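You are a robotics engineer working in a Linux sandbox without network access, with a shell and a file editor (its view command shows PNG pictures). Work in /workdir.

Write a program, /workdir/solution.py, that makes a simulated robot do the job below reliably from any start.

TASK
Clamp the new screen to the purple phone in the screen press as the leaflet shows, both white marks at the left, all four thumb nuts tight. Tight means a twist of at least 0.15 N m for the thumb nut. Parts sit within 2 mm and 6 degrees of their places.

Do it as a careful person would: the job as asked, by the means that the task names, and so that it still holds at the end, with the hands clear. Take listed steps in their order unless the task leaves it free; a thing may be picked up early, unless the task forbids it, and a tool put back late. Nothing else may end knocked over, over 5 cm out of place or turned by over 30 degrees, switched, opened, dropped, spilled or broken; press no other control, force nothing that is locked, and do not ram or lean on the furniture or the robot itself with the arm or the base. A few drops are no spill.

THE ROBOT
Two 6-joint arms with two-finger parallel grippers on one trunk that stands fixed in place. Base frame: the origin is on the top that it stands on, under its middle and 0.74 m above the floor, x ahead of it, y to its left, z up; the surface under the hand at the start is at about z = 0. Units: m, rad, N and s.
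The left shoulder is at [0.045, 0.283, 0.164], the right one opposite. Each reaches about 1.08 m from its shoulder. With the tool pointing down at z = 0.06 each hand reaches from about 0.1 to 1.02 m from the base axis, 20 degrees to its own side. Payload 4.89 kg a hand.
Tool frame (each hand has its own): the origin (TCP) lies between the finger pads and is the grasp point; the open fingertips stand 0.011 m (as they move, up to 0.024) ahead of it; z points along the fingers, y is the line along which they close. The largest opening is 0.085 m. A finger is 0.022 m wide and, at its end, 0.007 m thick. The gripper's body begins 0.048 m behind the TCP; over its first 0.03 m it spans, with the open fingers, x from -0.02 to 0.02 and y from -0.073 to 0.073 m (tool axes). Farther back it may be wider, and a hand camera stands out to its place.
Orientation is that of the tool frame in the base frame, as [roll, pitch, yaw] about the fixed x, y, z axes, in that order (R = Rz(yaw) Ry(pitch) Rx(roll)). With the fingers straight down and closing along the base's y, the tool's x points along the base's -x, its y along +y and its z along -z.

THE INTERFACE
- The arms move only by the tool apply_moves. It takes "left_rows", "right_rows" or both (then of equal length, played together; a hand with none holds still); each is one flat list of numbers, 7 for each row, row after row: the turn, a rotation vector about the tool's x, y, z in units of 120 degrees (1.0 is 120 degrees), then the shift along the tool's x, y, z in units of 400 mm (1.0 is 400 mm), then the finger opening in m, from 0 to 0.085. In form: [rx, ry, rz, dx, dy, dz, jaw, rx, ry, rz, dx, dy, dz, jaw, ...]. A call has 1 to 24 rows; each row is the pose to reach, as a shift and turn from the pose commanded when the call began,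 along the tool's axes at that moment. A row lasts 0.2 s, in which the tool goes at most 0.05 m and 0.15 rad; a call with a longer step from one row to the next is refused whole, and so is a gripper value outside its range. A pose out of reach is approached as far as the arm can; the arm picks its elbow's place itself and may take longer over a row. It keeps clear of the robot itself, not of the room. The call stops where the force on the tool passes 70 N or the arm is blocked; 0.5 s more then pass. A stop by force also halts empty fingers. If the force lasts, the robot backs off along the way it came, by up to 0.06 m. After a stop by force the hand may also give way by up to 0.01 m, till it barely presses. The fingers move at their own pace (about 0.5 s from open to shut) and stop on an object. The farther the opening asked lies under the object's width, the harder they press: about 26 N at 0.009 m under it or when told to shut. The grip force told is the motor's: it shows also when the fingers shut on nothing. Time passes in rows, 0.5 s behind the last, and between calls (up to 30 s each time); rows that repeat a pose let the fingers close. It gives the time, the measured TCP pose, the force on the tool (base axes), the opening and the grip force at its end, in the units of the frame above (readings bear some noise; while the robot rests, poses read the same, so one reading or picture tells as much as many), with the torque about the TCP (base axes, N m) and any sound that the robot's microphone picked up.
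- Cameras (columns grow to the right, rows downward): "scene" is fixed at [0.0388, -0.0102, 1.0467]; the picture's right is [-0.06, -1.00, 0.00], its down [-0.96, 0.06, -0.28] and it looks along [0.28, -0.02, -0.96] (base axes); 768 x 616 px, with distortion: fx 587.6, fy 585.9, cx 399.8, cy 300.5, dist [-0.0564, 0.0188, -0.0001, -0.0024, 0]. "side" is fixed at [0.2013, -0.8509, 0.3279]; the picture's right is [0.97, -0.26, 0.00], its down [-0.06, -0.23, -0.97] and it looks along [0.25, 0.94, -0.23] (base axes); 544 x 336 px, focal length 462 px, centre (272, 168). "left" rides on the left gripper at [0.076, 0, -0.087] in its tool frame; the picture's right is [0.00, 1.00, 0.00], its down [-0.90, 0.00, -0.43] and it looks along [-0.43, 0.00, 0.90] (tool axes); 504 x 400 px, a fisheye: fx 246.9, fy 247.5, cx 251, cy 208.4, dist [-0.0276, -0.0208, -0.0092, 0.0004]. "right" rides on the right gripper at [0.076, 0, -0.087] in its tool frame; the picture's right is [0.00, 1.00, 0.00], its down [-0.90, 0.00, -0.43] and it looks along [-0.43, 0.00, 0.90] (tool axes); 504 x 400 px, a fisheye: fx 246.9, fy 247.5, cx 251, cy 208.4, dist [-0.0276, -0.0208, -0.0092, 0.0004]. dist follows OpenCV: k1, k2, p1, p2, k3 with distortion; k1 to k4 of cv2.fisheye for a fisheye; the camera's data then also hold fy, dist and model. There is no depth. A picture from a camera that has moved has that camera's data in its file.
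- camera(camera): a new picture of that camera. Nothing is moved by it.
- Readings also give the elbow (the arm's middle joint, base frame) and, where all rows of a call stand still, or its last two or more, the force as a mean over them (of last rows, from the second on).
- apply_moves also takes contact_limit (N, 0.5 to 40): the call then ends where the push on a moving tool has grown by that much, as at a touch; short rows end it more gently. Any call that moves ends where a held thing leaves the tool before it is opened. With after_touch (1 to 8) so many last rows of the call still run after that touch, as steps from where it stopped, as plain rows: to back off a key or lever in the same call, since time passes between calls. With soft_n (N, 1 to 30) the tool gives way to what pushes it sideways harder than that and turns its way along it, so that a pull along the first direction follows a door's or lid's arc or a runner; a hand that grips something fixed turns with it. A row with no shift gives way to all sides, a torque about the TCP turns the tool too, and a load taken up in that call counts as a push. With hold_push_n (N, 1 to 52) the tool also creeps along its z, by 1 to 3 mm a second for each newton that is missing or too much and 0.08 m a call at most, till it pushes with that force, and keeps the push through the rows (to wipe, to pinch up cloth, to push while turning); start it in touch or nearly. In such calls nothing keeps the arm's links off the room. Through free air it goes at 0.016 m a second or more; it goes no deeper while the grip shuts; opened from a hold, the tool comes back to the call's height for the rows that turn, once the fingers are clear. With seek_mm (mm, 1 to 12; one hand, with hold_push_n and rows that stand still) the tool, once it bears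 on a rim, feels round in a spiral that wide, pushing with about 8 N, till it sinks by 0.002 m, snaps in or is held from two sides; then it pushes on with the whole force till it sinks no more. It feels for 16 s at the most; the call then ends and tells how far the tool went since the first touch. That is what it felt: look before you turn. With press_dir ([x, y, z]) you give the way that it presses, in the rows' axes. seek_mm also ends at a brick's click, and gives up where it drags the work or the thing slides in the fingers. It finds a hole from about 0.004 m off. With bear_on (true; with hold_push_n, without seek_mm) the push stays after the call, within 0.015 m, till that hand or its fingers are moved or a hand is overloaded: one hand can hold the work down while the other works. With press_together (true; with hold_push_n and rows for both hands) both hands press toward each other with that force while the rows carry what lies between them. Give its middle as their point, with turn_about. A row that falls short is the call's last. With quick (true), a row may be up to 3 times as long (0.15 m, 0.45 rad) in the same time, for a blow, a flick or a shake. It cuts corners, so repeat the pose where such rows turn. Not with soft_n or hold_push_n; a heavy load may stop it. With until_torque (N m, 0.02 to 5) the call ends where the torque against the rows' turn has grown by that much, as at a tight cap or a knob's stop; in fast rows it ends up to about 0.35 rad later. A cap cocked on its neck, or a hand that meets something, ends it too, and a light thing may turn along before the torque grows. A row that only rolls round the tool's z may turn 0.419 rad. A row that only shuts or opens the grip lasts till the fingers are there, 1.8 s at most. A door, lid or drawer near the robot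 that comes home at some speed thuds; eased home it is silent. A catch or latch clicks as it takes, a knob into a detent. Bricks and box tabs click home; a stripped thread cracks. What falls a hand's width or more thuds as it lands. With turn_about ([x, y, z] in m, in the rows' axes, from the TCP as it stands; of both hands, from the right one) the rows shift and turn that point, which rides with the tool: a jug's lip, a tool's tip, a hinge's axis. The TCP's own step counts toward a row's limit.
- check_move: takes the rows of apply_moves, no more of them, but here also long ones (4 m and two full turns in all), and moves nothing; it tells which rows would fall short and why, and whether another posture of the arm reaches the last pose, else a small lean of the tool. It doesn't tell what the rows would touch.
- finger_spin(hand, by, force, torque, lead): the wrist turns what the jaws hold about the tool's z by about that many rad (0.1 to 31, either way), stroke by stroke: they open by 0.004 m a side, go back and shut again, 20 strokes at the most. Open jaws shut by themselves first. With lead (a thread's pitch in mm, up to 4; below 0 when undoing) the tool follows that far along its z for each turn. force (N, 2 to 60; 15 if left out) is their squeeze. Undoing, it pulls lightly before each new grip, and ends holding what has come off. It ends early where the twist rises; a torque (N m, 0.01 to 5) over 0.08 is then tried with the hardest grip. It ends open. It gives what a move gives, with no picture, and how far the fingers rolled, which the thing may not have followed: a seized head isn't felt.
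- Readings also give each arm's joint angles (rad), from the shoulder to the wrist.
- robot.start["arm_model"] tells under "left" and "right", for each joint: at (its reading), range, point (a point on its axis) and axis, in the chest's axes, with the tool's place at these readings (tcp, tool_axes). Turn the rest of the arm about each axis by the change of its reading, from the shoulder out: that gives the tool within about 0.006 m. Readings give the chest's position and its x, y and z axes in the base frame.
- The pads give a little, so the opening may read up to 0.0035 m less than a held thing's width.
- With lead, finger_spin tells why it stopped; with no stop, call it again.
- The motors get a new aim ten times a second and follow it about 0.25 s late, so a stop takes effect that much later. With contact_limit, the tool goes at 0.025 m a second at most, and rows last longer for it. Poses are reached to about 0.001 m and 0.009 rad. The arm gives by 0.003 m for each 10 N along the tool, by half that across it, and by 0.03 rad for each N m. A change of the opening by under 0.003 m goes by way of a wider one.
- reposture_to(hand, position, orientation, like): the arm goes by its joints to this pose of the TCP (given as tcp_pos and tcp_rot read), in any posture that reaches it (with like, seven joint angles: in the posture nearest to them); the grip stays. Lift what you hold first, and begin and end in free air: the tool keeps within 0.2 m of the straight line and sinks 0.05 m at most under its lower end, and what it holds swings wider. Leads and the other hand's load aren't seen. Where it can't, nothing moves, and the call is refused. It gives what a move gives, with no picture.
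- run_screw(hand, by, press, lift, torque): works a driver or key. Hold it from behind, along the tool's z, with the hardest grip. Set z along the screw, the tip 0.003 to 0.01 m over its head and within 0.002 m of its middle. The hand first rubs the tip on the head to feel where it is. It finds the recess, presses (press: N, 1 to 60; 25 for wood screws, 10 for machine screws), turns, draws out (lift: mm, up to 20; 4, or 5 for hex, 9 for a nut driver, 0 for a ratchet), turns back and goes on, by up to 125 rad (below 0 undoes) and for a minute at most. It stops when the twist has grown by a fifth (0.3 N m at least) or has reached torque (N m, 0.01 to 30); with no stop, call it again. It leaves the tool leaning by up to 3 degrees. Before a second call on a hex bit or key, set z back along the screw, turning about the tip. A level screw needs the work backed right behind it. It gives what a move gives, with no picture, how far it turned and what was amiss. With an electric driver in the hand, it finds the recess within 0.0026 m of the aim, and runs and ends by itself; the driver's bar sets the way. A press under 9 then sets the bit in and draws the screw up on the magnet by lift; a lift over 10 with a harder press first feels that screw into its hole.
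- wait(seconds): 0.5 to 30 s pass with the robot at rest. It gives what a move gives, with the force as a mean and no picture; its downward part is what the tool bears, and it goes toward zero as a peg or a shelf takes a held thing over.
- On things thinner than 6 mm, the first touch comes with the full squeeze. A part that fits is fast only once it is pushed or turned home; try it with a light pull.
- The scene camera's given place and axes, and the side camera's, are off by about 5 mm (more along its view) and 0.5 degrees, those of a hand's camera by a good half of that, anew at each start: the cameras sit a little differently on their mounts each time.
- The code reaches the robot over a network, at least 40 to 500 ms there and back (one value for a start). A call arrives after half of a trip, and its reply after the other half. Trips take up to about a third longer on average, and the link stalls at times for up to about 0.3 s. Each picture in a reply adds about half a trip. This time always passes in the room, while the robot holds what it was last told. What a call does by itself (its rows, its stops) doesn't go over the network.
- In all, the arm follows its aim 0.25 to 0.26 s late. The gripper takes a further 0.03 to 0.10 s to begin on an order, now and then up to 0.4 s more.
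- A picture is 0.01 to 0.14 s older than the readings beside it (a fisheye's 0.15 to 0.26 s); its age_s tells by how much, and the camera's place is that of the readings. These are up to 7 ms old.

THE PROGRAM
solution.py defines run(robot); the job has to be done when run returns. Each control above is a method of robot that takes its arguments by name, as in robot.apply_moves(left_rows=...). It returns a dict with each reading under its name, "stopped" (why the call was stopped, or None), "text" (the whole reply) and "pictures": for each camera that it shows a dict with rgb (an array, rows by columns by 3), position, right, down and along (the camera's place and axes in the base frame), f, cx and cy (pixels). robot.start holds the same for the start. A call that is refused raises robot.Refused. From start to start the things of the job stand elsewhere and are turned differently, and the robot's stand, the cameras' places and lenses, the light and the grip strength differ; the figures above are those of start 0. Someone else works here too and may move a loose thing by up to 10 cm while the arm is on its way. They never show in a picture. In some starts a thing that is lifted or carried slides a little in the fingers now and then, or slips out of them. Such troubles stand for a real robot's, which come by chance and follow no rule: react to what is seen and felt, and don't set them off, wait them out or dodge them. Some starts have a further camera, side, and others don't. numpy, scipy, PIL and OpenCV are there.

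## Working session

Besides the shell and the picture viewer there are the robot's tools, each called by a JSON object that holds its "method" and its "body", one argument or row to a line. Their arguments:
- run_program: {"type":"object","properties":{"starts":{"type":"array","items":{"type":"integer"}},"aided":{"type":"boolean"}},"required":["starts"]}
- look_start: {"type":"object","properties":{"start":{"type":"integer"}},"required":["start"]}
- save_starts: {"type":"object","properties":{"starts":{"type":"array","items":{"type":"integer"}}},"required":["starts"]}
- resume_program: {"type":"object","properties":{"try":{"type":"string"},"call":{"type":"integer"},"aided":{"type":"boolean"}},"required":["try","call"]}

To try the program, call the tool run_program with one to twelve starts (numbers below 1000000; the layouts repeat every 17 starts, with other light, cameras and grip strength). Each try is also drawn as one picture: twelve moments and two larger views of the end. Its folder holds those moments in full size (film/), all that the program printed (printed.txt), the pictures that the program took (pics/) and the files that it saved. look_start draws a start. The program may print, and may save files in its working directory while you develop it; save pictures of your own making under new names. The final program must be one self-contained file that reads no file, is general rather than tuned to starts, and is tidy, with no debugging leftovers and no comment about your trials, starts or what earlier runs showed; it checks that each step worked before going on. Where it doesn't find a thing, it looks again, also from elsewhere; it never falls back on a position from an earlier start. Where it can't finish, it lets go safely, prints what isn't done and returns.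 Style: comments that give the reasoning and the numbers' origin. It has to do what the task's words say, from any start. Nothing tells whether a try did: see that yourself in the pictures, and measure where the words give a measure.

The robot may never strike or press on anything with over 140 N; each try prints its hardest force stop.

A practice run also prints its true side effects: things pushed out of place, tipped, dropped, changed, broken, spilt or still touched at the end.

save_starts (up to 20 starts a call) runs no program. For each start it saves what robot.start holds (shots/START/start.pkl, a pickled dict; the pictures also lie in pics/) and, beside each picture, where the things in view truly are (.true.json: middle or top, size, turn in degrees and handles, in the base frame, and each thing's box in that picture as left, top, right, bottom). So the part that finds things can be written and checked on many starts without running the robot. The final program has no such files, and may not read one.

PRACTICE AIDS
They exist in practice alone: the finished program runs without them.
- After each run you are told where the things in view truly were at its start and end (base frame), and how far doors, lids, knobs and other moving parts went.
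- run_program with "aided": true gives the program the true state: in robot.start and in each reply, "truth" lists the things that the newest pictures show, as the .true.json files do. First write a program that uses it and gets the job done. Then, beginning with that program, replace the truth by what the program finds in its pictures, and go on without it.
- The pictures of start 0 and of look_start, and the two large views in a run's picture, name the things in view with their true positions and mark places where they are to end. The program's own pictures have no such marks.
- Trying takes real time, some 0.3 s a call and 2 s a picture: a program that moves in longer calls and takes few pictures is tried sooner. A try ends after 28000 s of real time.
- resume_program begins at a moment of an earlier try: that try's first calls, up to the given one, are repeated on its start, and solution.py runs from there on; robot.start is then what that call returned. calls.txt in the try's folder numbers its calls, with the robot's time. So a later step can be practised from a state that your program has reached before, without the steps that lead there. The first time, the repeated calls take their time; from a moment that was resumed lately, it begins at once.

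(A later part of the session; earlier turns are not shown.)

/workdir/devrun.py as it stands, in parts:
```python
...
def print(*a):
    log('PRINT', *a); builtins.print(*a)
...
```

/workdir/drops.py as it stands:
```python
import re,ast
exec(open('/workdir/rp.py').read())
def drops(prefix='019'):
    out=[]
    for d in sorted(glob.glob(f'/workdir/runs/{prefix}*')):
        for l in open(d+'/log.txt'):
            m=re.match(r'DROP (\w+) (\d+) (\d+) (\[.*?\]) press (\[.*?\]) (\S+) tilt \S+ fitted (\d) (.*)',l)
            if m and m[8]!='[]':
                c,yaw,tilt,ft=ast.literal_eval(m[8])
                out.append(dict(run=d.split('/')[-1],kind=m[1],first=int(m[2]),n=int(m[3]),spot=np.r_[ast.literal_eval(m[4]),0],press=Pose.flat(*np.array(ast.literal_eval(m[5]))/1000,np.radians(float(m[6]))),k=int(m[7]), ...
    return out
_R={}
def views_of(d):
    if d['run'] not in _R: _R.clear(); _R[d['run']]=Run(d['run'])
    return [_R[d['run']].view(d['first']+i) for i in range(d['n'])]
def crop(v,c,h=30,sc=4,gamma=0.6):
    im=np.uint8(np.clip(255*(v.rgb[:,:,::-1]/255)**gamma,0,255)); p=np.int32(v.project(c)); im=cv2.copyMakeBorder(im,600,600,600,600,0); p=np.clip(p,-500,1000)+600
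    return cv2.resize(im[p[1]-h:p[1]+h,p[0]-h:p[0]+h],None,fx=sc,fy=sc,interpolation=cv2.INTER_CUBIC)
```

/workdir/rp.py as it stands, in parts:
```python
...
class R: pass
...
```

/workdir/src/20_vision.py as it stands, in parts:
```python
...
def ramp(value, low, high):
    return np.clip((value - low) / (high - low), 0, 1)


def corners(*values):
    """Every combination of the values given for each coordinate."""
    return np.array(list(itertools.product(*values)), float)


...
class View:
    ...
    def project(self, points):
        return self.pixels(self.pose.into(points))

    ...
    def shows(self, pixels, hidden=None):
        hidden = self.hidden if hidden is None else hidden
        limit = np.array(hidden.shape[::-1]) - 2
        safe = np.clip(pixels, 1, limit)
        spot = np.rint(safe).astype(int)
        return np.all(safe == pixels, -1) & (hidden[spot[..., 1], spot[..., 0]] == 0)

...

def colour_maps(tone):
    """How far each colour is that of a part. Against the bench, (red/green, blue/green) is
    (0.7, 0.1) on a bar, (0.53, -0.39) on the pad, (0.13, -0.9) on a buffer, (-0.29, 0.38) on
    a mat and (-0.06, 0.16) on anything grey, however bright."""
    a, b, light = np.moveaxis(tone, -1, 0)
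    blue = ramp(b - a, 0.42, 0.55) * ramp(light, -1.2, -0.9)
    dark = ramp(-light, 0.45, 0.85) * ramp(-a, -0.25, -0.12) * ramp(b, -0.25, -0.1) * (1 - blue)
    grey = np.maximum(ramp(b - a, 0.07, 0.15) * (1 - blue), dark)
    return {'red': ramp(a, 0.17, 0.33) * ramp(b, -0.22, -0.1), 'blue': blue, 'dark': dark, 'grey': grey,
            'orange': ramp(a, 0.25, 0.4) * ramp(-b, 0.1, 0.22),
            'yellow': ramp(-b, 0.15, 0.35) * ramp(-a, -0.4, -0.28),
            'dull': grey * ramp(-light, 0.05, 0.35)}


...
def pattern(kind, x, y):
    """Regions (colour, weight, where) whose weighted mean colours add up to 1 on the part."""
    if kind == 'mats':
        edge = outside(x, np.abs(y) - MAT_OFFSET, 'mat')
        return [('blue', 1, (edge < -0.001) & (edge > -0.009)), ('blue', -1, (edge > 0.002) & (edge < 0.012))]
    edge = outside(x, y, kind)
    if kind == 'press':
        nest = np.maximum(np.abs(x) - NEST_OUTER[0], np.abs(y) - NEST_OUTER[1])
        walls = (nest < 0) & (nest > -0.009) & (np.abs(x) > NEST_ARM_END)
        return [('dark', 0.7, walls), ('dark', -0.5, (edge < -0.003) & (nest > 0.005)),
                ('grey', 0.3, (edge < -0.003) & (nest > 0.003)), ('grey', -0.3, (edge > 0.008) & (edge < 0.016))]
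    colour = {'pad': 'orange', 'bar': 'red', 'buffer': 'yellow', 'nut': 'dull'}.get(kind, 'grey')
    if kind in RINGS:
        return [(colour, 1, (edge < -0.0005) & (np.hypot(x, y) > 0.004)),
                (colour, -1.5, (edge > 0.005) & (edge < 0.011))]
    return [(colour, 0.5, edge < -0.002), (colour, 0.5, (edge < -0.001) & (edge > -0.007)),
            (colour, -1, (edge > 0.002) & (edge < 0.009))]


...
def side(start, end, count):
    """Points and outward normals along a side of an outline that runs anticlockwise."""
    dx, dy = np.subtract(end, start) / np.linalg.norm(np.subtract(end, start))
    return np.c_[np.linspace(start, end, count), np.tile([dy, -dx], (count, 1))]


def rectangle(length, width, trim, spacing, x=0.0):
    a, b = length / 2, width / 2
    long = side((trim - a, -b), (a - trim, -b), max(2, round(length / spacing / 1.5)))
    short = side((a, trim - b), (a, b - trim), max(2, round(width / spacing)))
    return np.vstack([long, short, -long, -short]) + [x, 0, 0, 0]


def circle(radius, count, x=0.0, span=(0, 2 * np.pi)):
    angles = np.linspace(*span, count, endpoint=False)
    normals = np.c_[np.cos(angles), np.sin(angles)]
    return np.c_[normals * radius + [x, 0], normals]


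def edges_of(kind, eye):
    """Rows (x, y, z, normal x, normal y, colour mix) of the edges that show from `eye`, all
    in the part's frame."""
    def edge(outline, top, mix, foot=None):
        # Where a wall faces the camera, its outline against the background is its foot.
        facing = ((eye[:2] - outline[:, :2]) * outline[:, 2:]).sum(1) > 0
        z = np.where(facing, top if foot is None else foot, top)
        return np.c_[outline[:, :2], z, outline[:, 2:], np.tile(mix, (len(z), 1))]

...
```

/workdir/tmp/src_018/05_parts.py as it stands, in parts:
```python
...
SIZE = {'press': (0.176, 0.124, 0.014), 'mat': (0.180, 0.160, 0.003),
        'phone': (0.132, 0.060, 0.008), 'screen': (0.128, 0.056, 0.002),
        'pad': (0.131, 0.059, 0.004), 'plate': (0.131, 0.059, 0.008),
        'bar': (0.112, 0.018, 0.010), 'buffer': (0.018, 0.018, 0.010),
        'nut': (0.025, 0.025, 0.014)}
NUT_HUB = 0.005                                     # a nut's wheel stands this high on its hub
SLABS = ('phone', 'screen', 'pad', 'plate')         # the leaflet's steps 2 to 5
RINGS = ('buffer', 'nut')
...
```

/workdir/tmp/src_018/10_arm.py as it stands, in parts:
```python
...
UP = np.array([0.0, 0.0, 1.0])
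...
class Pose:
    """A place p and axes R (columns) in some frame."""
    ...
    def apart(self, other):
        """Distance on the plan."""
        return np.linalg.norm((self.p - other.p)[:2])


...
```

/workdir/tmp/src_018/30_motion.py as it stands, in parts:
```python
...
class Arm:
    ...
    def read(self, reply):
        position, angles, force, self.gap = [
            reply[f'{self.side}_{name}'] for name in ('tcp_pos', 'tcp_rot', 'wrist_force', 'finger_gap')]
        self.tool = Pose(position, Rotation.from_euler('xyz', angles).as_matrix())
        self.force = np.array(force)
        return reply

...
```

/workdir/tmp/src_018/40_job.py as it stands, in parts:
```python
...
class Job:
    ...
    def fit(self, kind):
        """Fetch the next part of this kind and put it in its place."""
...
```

View /workdir/tmp/a.png

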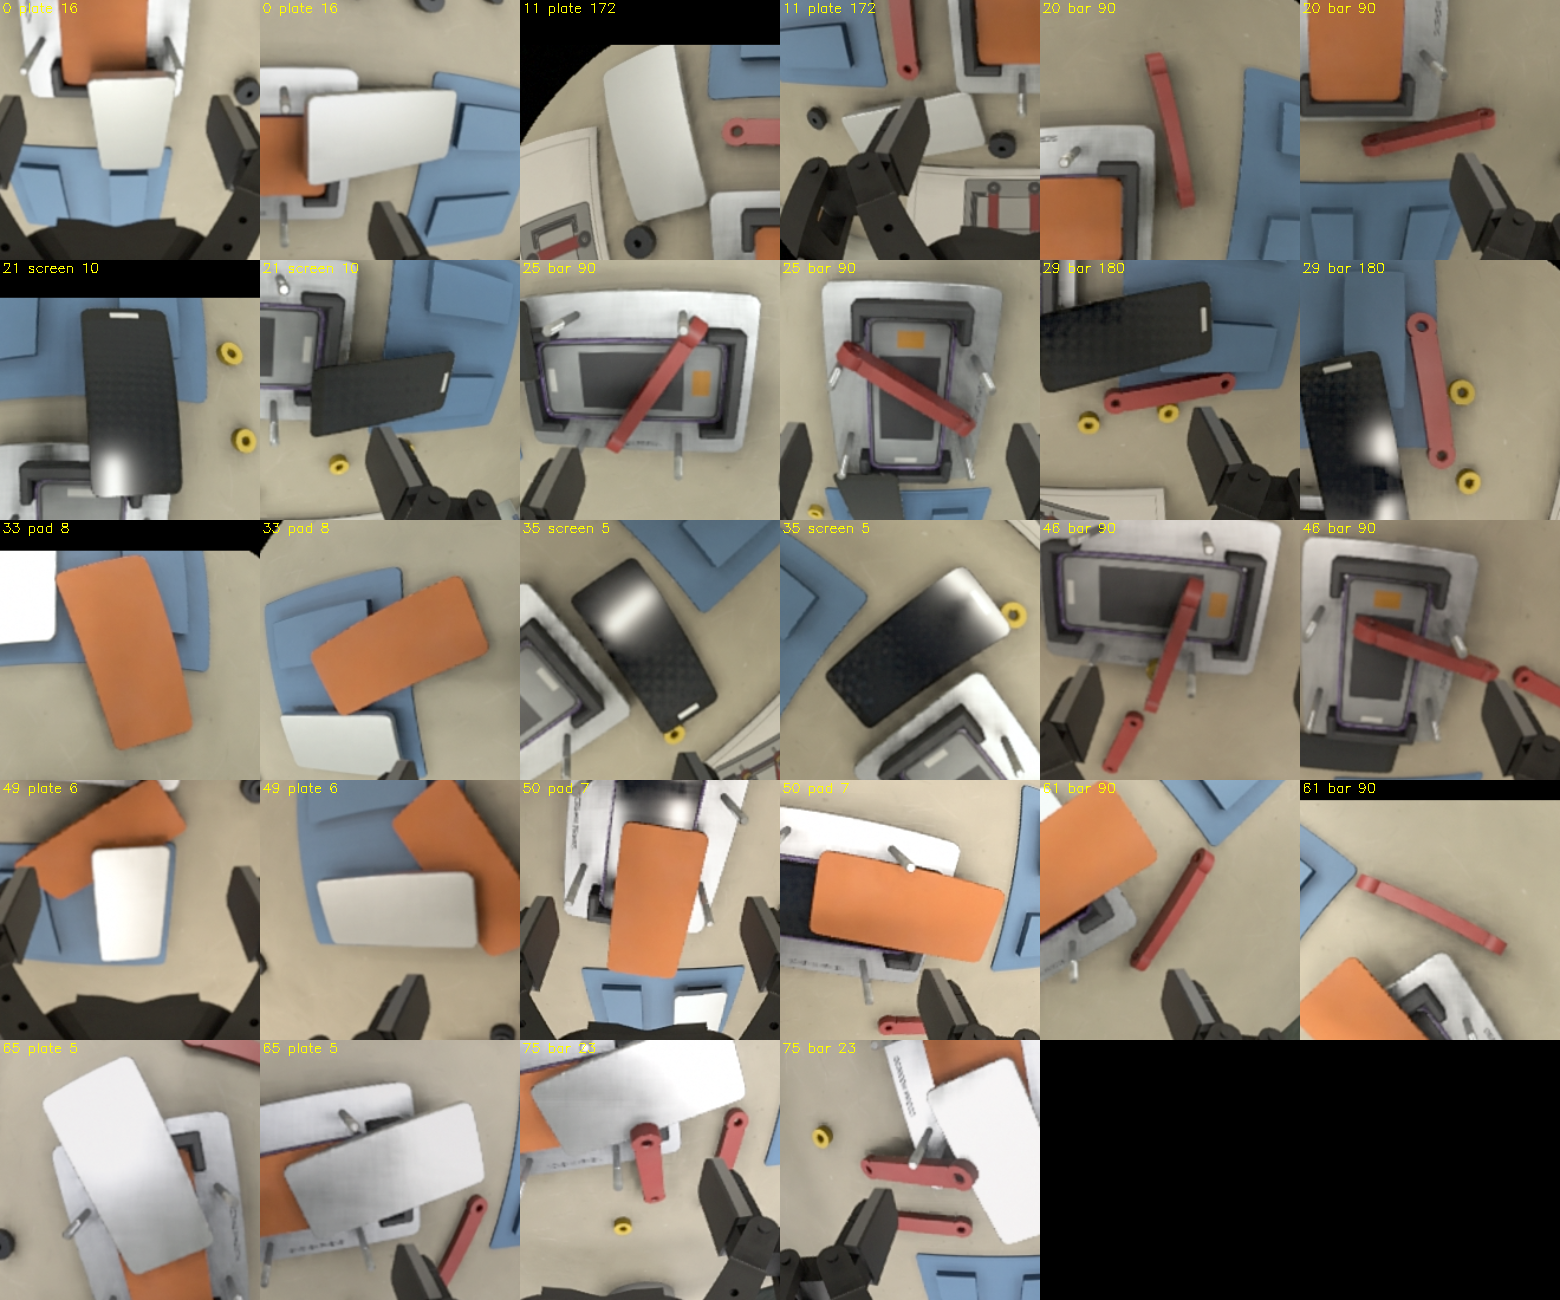

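```bash
cd /workdir && export OMP_NUM_THREADS=1 && cat > src/22_fallen.py <<'E'


# --------------------------------------------------------------------------------------
# Finding a part that has fallen and may lie any way up, on anything
# --------------------------------------------------------------------------------------
def likeness(view, kind):
    """Per pixel, how far it may belong to such a part. Bare metal mirrors the room, so it is
    known only by being smooth and of no strong colour; a screen is black but for its glare."""
    maps = colour_maps(view.tone)
    if kind in COLOUR:
        return maps[COLOUR[kind]]
    plain = 1 - np.max([maps[name] for name in ('red', 'orange', 'yellow', 'blue')], 0)
    if kind == 'screen':
        return plain * np.maximum(ramp(-view.tone[..., 2], 0.6, 1.0), 0.4 * maps['grey'])
    return plain * (1 - maps['dark'] * (kind == 'plate'))


def fit_of(kind, views, maps, centres, axes, margin):
    """For trial poses (middles and axes), how well the part's colour fills its silhouette and
    changes across that, judged `margin` to either side. 1 is a perfect fit in all views."""
    length, width, height = SIZE[kind]
    rim = outline(kind, 16 if kind in RINGS else 28)
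    inset, level = np.array([(0, NUT_HUB), (0, height), (width / 2 - HUB_RADIUS, 0)] if kind == 'nut'
                            else [(0, 0), (0, height)]).T - [[0], [height / 2]]
    body = corners(np.linspace(-0.35, 0.35, 3 if kind in RINGS else 7) * length, (-0.25 * width, 0, 0.25 * width), [0])
    scores = []
    for view, (like, edgy) in zip(views, maps):
        camera = view.pose
        eye = np.einsum('nij,ni->nj', axes, camera.p - centres)
        # Square to the line of sight and to the rim, outwards: (along the rim's normal, up).
        out = np.abs(eye[:, 2:]) + 0 * rim[:, 0]
        up = (rim[:, :2] * rim[:, 2:]).sum(1) - eye[:, :2] @ rim[:, 2:].T
        out, up = np.array([out, up * np.sign(eye[:, 2:])]) / np.hypot(out, up)
        k = (up[..., None] * level - out[..., None] * inset).argmax(-1)

        def pixels(local):
            spots = view.pixels((local @ axes.transpose(0, 2, 1) + centres[:, None] - camera.p) @ camera.R)
            column, row = np.moveaxis(np.clip(np.rint(spots), 0, np.array(like.shape[::-1]) - 1).astype(int), -1, 0)
            return (row, column), view.shows(spots)

        (inner, seen), (outer, seen_too) = [
            pixels(np.dstack([rim[:, :2] + (d * out - inset[k])[..., None] * rim[:, 2:], level[k] + d * up]))
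            for d in (-min(margin, 0.3 * width), margin)]
        within, shown = pixels(body)
        change = 1 - np.exp(-np.linalg.norm((view.tone[inner] - view.tone[outer]) * [2, 2, 1], axis=-1) / 0.3)
        fill = like[within] * (1 - edgy[within] * (kind == 'plate'))
        if kind == 'phone':                         # its battery is darker than its ends
            light = view.tone[within][..., 2].reshape(-1, 7, 3)
            fill = fill * ramp(np.median(light[:, [0, -1]], (1, 2)) - light[:, 2:5].mean((1, 2)), -0.3, 0.4)[:, None]
        seen = seen & seen_too
        # What is out of sight counts as a middling fit.
        scores.append(np.where(seen, like[inner] * change, 0.4).mean(1) * np.where(shown, fill, 0.7).mean(1))
    return np.mean(scores, 0)


def search(kind, views, centre, radius):
    """(fit, pose) of the distinct poses within `radius` of a spot that suit the views best.
    Random trial poses are bred: the best in each neighbourhood get ever nearer offspring."""
    random = np.random.default_rng(0)
    length, width, height = SIZE[kind]
    maps = [(likeness(view, kind), ramp(cv2.morphologyEx(view.tone[..., 2], cv2.MORPH_GRADIENT, np.ones((7, 7))), 0.1, 0.3))
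            for view in views]
    centres = np.c_[centre[:2] + random.uniform(-radius, radius, (150000, 2)), random.uniform(0.002, 0.055, 150000)]
    odds = 1e-6
    for view, (like, _) in zip(views, maps):
        spots = view.project(centres)
        odds = odds * np.where(view.shows(spots), map_coordinates(cv2.blur(like, (9, 9)), spots.T[::-1], order=0), 0.5) + 1e-15
    count = 12000 if kind in SLABS else 5000
    centres = centres[random.choice(len(centres), count, p=odds / odds.sum())]
    lean = random.normal(size=(count, 3)) * ([0.2, 0.15, 0] if kind in SLABS else [1.5, 1.5 if kind in RINGS else 0.2, 0])
    axes = Rotation.from_rotvec(np.outer(random.uniform(0, 2 * np.pi, count), UP)) * Rotation.from_rotvec(lean)
    for margin in np.geomspace(0.008 if kind in SLABS else 0.004, 0.0015, 14):
        fits = fit_of(kind, views, maps, centres, axes.as_matrix(), margin)
        order = np.argsort(-fits)
        cells = np.floor(centres[order, :2] / (0.4 * width))
        _, first = np.unique(np.c_[cells, np.arange(len(order)) % 3], axis=0, return_index=True)
        best = order[np.sort(first)[:30]]
        parents = np.repeat(best, 40)
        spread = margin * random.uniform(0.1, 0.8, (len(parents), 1)) * (np.arange(len(parents)) % 40 > 0)[:, None]
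        kept = [(fits[k], Pose(centres[k], axes[k].as_matrix()) @ Pose([0, 0, -height / 2])) for k in best]
        centres = centres[parents] + spread * random.normal(size=(len(parents), 3))
        axes = axes[parents] * Rotation.from_rotvec(spread * random.normal(size=(len(parents), 3)) * 2.5 / [width, length, length])
    return [(fit, pose) for k, (fit, pose) in enumerate(kept)
            if all(middle(kind, pose).apart(middle(kind, other)) > 0.5 * width for _, other in kept[:k])]


def middle(kind, pose):
    return pose @ Pose([0, 0, SIZE[kind][2] / 2])
E
python3 - <<'E'
def sub(f,a,b):
    s=open(f).read(); assert s.count(a)==1,(f,a); open(f,'w').write(s.replace(a,b))
sub('src/05_parts.py',"NUT_HUB = 0.005                                     # a nut's wheel stands this high on its hub","NUT_HUB, HUB_RADIUS = 0.0045, 0.008                 # a nut's wheel stands this high on its hub")
sub('src/20_vision.py',"""    colour = {'pad': 'orange', 'bar': 'red', 'buffer': 'yellow', 'nut': 'dull'}.get(kind, 'grey')
""","""    colour = COLOUR.get(kind, 'grey')
""")
sub('src/20_vision.py',"""def colour_maps(tone):""","""COLOUR = {'pad': 'orange', 'bar': 'red', 'buffer': 'yellow', 'nut': 'dull'}


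def colour_maps(tone):""")
sub('src/20_vision.py',"""def edges_of(kind, eye):""","""def outline(kind, count):
    \"\"\"About that many points (x, y, normal x, normal y) round a part's rim.\"\"\"
    length, width, _ = SIZE[kind]
    if kind in RINGS:
        return circle(RADIUS[kind], count)
    if kind == 'bar':
        flank, cap = side((-0.036, -0.009), (0.036, -0.009), count // 4 + 1), circle(0.010, count // 4 - 1, 0.046, (-1.6, 1.85))
        return np.vstack([flank, cap, -flank, -cap])
    return rectangle(length, width, 0.008, 0.29 / count)


def edges_of(kind, eye):""")
sub('src/05_parts.py',"SLABS = ","RADIUS = {'buffer': 0.0087, 'nut': 0.0124}          # as their edges show\nSLABS = ")
E
cat > t6.py <<'E'
exec(open('drops.py').read())
D=drops()
for r,i,kind,c,t in (('018_start1',15,'pad',None,0),): pass
sel=sys.argv[1].split(',')
for i,d in enumerate(D):
    if d['kind'] not in sel and str(i) not in sel: continue
    if np.hypot(*(d['c']-d['spot'])[:2])>0.16: continue
    V=views_of(d); t=time.time(); F=search(d['kind'],V,d['spot'],0.16); t=time.time()-t
    e=[np.linalg.norm(middle(d['kind'],p).p-d['c']) for f,p in F]; k=int(np.argmin(e)); p=F[k][1]
    print(i,d['kind'],'true tilt',d['tilt'],'far %.0f'%(1000*np.hypot(*(d['c']-d['spot'])[:2])),'rank',k,'fit %.2f'%F[k][0],'err',np.round((middle(d['kind'],p).p-d['c'])*1000,1),'tilt %.0f'%np.degrees(np.arccos(p.R[2,2])),'others',np.round([f for j,(f,p) in enumerate(F) if j!=k][:4],2),'%.1fs'%t,flush=True)
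E
timeout 550 python3 t6.py pad,plate,screen,bar,buffer
```

```text
0 plate true tilt 16 far 81 rank 0 fit 0.80 err [ 0.6 -3.  -0.8] tilt 18 others [0.42 0.37 0.36] 2.9s
2 buffer true tilt 0 far 72 rank 0 fit 0.97 err [ 0.2  0.  -0.1] tilt 115 others [] 1.1s
4 bar true tilt 0 far 12 rank 0 fit 0.93 err [0.2 0.7 1.6] tilt 139 others [] 1.5s
6 buffer true tilt 180 far 82 rank 2 fit 0.96 err [ 0.2  2.  -0.8] tilt 174 others [0.98 0.98] 0.9s
8 bar true tilt 0 far 30 rank 0 fit 0.95 err [ 0.   0.2 -0.3] tilt 3 others [0.76] 1.9s
10 buffer true tilt 28 far 31 rank 0 fit 1.00 err [ 1.1  0.6 -0.6] tilt 145 others [0.98] 1.2s
11 plate true tilt 172 far 135 rank 0 fit 0.72 err [ 0.9 -1.   1. ] tilt 9 others [0.42] 2.7s
13 buffer true tilt 180 far 50 rank 0 fit 1.00 err [ 0.4 -0.7  1.2] tilt 61 others [0.98 0.79] 1.0s
14 bar true tilt 0 far 72 rank 0 fit 0.97 err [-0.2  0.6 -1. ] tilt 4 others [] 2.0s
17 bar true tilt 0 far 44 rank 0 fit 0.97 err [-0.  -0.3 -0.3] tilt 1 others [] 1.9s
19 buffer true tilt 131 far 38 rank 0 fit 0.99 err [ 0.5 -0.3 -1.5] tilt 49 others [0.97] 1.1s
20 bar true tilt 90 far 72 rank 0 fit 0.97 err [-0.5  0.5 -0.6] tilt 89 others [] 1.9s
21 screen true tilt 10 far 95 rank 0 fit 0.79 err [ 0.7  0.6 -2.5] tilt 11 others [] 2.8s
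23 buffer true tilt 0 far 93 rank 0 fit 0.98 err [ 0.9  0.1 -0.8] tilt 175 others [0.97 0.95] 1.1s
25 bar true tilt 90 far 21 rank 0 fit 0.96 err [ 0.2 -0.1  0.1] tilt 85 others [] 2.1s
27 buffer true tilt 0 far 114 rank 0 fit 0.98 err [ 1.1 -0.   0.4] tilt 173 others [0.98 0.95] 1.3s
29 bar true tilt 180 far 77 rank 0 fit 0.95 err [ 2.4  0.7 -2.9] tilt 150 others [0.81] 2.0s
31 buffer true tilt 139 far 62 rank 0 fit 0.99 err [-0.  -0.9 -0.1] tilt 141 others [0.94 0.94] 1.4s
33 pad true tilt 8 far 95 rank 0 fit 0.93 err [-1.1  0.9 -0.8] tilt 8 others [] 3.0s
34 plate true tilt 0 far 99 rank 0 fit 0.86 err [ 0.  -1.4  0.4] tilt 2 others [0.3  0.29] 2.2s
35 screen true tilt 5 far 60 rank 0 fit 0.75 err [-0.5  1.  -0.9] tilt 5 others [] 2.1s
37 buffer true tilt 0 far 26 rank 0 fit 0.93 err [-1.6  0.3  1. ] tilt 88 others [0.53 0.49] 1.1s
39 bar true tilt 8 far 89 rank 0 fit 0.94 err [-1.5 -0.3 -1.7] tilt 60 others [] 1.8s
41 buffer true tilt 90 far 112 rank 0 fit 0.97 err [ 0.9  0.3 -0.6] tilt 92 others [0.96 0.82] 1.0s
43 bar true tilt 0 far 103 rank 0 fit 0.96 err [-1.1 -0.1 -0.8] tilt 41 others [0.89] 1.7s
46 bar true tilt 90 far 36 rank 0 fit 0.93 err [-0.3  0.4 -0.4] tilt 90 others [0.76 0.74] 1.9s
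49 plate true tilt 6 far 99 rank 0 fit 0.83 err [-0.7 -0.7  2. ] tilt 10 others [0.41 0.33 0.32 0.31] 2.3s
50 pad true tilt 7 far 56 rank 0 fit 0.95 err [ 0.4 -0.  -0.5] tilt 6 others [] 2.3s
51 buffer true tilt 0 far 89 rank 1 fit 0.95 err [-0.5 -0.3  0.7] tilt 2 others [0.99] 1.3s
53 bar true tilt 9 far 16 rank 0 fit 0.91 err [-0.5 -0.   0.8] tilt 8 others [0.75] 2.2s
55 buffer true tilt 90 far 40 rank 1 fit 0.66 err [-0.2  0.5  1.5] tilt 97 others [0.73] 1.4s
57 bar true tilt 0 far 26 rank 0 fit 0.96 err [-0.2  0.  -0.1] tilt 1 others [] 2.2s
59 buffer true tilt 90 far 40 rank 0 fit 0.88 err [ 0.4 -1.3  3.3] tilt 78 others [0.36] 1.4s
61 bar true tilt 90 far 79 rank 0 fit 0.95 err [-0.6 -0.1 -0.5] tilt 94 others [] 2.3s
64 plate true tilt 0 far 88 rank 0 fit 0.86 err [-0.8  0.1  1. ] tilt 3 others [0.41 0.32] 3.2s
65 plate true tilt 5 far 60 rank 0 fit 0.69 err [-0.8 -0.7 -0.2] tilt 8 others [0.38 0.37 0.31] 2.9s
67 buffer true tilt 180 far 17 rank 1 fit 0.94 err [-0.1  0.4 -0.4] tilt 125 others [0.96] 1.2s
69 bar true tilt 0 far 111 rank 0 fit 0.95 err [-0.5  0.6  0.7] tilt 175 others [0.91] 2.4s
71 buffer true tilt 0 far 55 rank 0 fit 0.98 err [ 0.8 -1.2 -1. ] tilt 3 others [] 1.4s
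74 buffer true tilt 0 far 87 rank 0 fit 0.96 err [ 0.4  0.8 -0.1] tilt 170 others [0.94] 1.4s
75 bar true tilt 23 far 71 rank 0 fit 0.86 err [-1.   0.   0.2] tilt 42 others [0.7] 2.2s
```

```bash
cd /workdir && export OMP_NUM_THREADS=1 && python3 - <<'E'
def sub(f,a,b):
    s=open(f).read(); assert s.count(a)==1,(f,a); open(f,'w').write(s.replace(a,b))
f='src/22_fallen.py'
sub(f,"for margin in np.geomspace(0.008 if kind in SLABS else 0.004, 0.0015, 14):","for margin in np.geomspace(*((0.008, 0.0012) if kind in SLABS else (0.003, 0.0006)), 20):")
sub(f,"""        cells = np.floor(centres[order, :2] / (0.4 * width))
        _, first = np.unique(np.c_[cells, np.arange(len(order)) % 3], axis=0, return_index=True)
        best = order[np.sort(first)[:30]]
        parents = np.repeat(best, 40)
        spread = margin * random.uniform(0.1, 0.8, (len(parents), 1)) * (np.arange(len(parents)) % 40 > 0)[:, None]
""","""        cells = np.c_[centres[:, :2] / width, 1.4 * axes.apply(UP)][order]
        _, first = np.unique(np.rint(cells), axis=0, return_index=True)
        best = order[np.sort(first)[:50]]
        parents = np.repeat(best, 30)
        spread = margin * random.uniform(0.1, 0.9, (len(parents), 1)) * (np.arange(len(parents)) % 30 > 0)[:, None]
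""")
sub(f,"* 2.5 / [width, length, length])","* 4 / [width, length, length])")
sub(f,"* [2, 2, 1], axis=-1) / 0.3)","* [2, 2, 1], axis=-1) / (0.3 if kind == 'plate' else 0.6))")
E
sed -i "s/print(i,d\['kind'\],'true tilt'.*/tl=np.degrees(np.arccos(p.R[2,2])); sym=lambda a: a if d['kind']=='nut' else min(a,180-a); print(i,d['kind'][:3],'T',sym(d['tilt']),'%.0f'%sym(tl),'r',k,'%.2f'%F[k][0],np.round((middle(d['kind'],p).p-d['c'])*1000,1),np.round([f for j,(f,p) in enumerate(F) if j!=k][:3],2),'%.0fs'%t,flush=True)/" t6.py; (timeout 550 python3 t6.py bar,buffer > tmp/o1 & timeout 550 python3 t6.py nut > tmp/o2; wait); paste tmp/o1 tmp/o2 | tr -s ' '
```

```text
2 buf T 0 27 r 0 0.62 [ 0.5 -0.2 0.4] [] 2s	1 nut T 0 138 r 1 0.37 [1.6 1.2 4.4] [0.4] 2s
4 bar T 0 71 r 0 0.44 [ 2.3 0.4 -4. ] [0.33] 3s	3 nut T 0 169 r 0 0.41 [ 0.9 -0. 2.7] [0.4] 2s
6 buf T 0 29 r 0 0.64 [-31.7 -52.5 1.5] [0.6] 2s	5 nut T 0 144 r 2 0.36 [-0.5 0.6 1.9] [0.43 0.37] 2s
8 bar T 0 7 r 0 0.50 [-0.4 -0.3 -0.1] [0.43 0.42 0.4 ] 3s	7 nut T 13 30 r 2 0.34 [0.1 0.1 1.3] [0.43 0.35] 2s
10 buf T 28 47 r 0 0.68 [ 1. 0.6 -1.1] [0.61] 2s	9 nut T 128 129 r 0 0.44 [ 0.2 0.9 -2.7] [0.36 0.33] 2s
13 buf T 0 6 r 0 0.72 [ 0.9 -0.1 -0. ] [0.6] 2s	12 nut T 45 123 r 0 0.68 [0.3 1.7 1.5] [0.49 0.44] 2s
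14 bar T 0 16 r 0 0.58 [-0.5 0.8 -1.2] [0.4 0.39] 4s	15 nut T 0 7 r 1 0.45 [ 0.2 -0.6 -1. ] [0.63] 2s
17 bar T 0 2 r 0 0.54 [-0.1 0.1 0.2] [0.38] 3s	18 nut T 0 143 r 1 0.46 [-1.6 0.1 3. ] [0.64] 2s
19 buf T 49 58 r 0 0.66 [-0.3 -0.6 -0.5] [0.58] 2s	22 nut T 0 42 r 1 0.48 [ 1.3 0.7 -0.8] [0.53] 2s
20 bar T 90 89 r 0 0.52 [-0.5 0.6 -0.4] [0.39 0.34 0.33] 4s	24 nut T 0 159 r 0 0.49 [1.4 0.2 2.2] [0.47 0.36] 2s
23 buf T 0 26 r 0 0.64 [0.6 0.1 0.2] [0.6] 2s	26 nut T 180 8 r 0 0.47 [-0.8 -0. -4.2] [0.44 0.43] 2s
25 bar T 90 89 r 0 0.56 [-0.2 0.3 -0. ] [0.41 0.32] 3s	28 nut T 90 84 r 1 0.47 [ 0.1 -1.1 -1.5] [0.48 0.44 0.38] 2s
27 buf T 0 9 r 0 0.62 [1.3 0.7 0.2] [0.61] 2s	30 nut T 180 14 r 0 0.51 [ 0.2 -0.2 -4.7] [0.46 0.43] 2s
29 bar T 0 20 r 0 0.59 [ 1.9 0.7 -2.3] [0.47] 3s	32 nut T 30 143 r 1 0.48 [-1.3 -1.7 4.1] [0.48 0.45] 2s
31 buf T 41 40 r 0 0.69 [ 0.1 -0.8 -0.4] [0.61] 2s	38 nut T 0 117 r 1 0.36 [ 1. -1.5 -0.9] [0.42 0.35 0.35] 2s
37 buf T 0 14 r 0 0.55 [-1.6 0.6 0.2] [] 2s	40 nut T 180 34 r 0 0.46 [ 2.2 -1.2 -4.7] [0.39 0.37] 2s
39 bar T 8 57 r 0 0.56 [-0.8 0.2 -1.1] [0.41 0.3 ] 3s	42 nut T 180 153 r 5 0.37 [ 1.7 -0.2 -0.5] [0.41 0.39 0.39] 2s
41 buf T 90 88 r 2 0.55 [ 0.4 -0.2 1.1] [0.62 0.57] 2s	44 nut T 180 26 r 1 0.43 [-0.6 1. -3.7] [0.46 0.39] 2s
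43 bar T 0 2 r 0 0.54 [-0.3 -0.1 0.4] [0.49] 3s	45 nut T 0 162 r 0 0.45 [ 0.9 -0.2 3. ] [0.44 0.39] 2s
46 bar T 90 89 r 0 0.51 [0. 0.4 0.7] [0.47 0.39] 4s	47 nut T 180 12 r 5 0.37 [ 1.7 0.1 -5.7] [0.44 0.43 0.42] 2s
51 buf T 0 5 r 1 0.63 [-0.6 0.1 0.9] [0.63] 2s	48 nut T 0 149 r 2 0.37 [-1.8 0.5 3.2] [0.38 0.37 0.36] 2s
53 bar T 9 8 r 0 0.54 [ 0. -0.4 0.4] [0.44 0.4 0.34] 3s	52 nut T 0 168 r 0 0.49 [ 1.8 -0.1 3.3] [0.48 0.44 0.43] 2s
55 buf T 90 89 r 1 0.41 [0.1 0. 0.6] [0.48] 2s	54 nut T 180 12 r 0 0.52 [ 0.2 -0.4 -4.8] [0.49 0.41 0.4 ] 2s
57 bar T 0 1 r 0 0.50 [-0.4 0.1 0.4] [0.41 0.33] 4s	56 nut T 180 154 r 0 0.45 [ 1.6 1.7 -1.6] [0.43] 2s
59 buf T 90 68 r 0 0.50 [ 1.7 -0.9 -0. ] [] 2s	58 nut T 180 131 r 0 0.44 [-1.5 0.4 -1.3] [0.43 0.42] 2s
61 bar T 90 86 r 0 0.49 [-0.4 0.2 1.3] [0.46 0.42 0.35] 3s	60 nut T 90 9 r 2 0.44 [24.4 18.3 -9.8] [0.5 0.49] 2s
67 buf T 0 2 r 1 0.55 [-0.4 0.3 -0.2] [0.62] 2s	62 nut T 180 161 r 0 0.50 [ 1.4 -1.1 -1. ] [0.48 0.45 0.41] 2s
69 bar T 0 2 r 0 0.49 [-1. 0.5 0.4] [0.48 0.35 0.33] 3s	63 nut T 90 86 r 2 0.38 [19.8 88. 0.3] [0.43 0.39] 2s
71 buf T 0 4 r 0 0.61 [ 1.1 -1.1 0.5] [] 2s	66 nut T 0 162 r 0 0.50 [ 1.8 -0.2 3.6] [] 2s
74 buf T 0 9 r 0 0.69 [0.4 0.4 0.6] [0.63] 2s	68 nut T 90 13 r 1 0.44 [116.9 -37. -6.5] [0.47] 2s
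75 bar T 23 49 r 0 0.43 [-1.6 -0.2 0.7] [0.42 0.38 0.36] 3s	70 nut T 0 6 r 1 0.44 [-0.8 0.3 -1.1] [0.48] 2s
	72 nut T 90 160 r 0 0.52 [161.5 120.8 -7.8] [] 2s
	73 nut T 90 96 r 1 0.40 [ 98.3 -30.4 -1.4] [0.48] 2s
```

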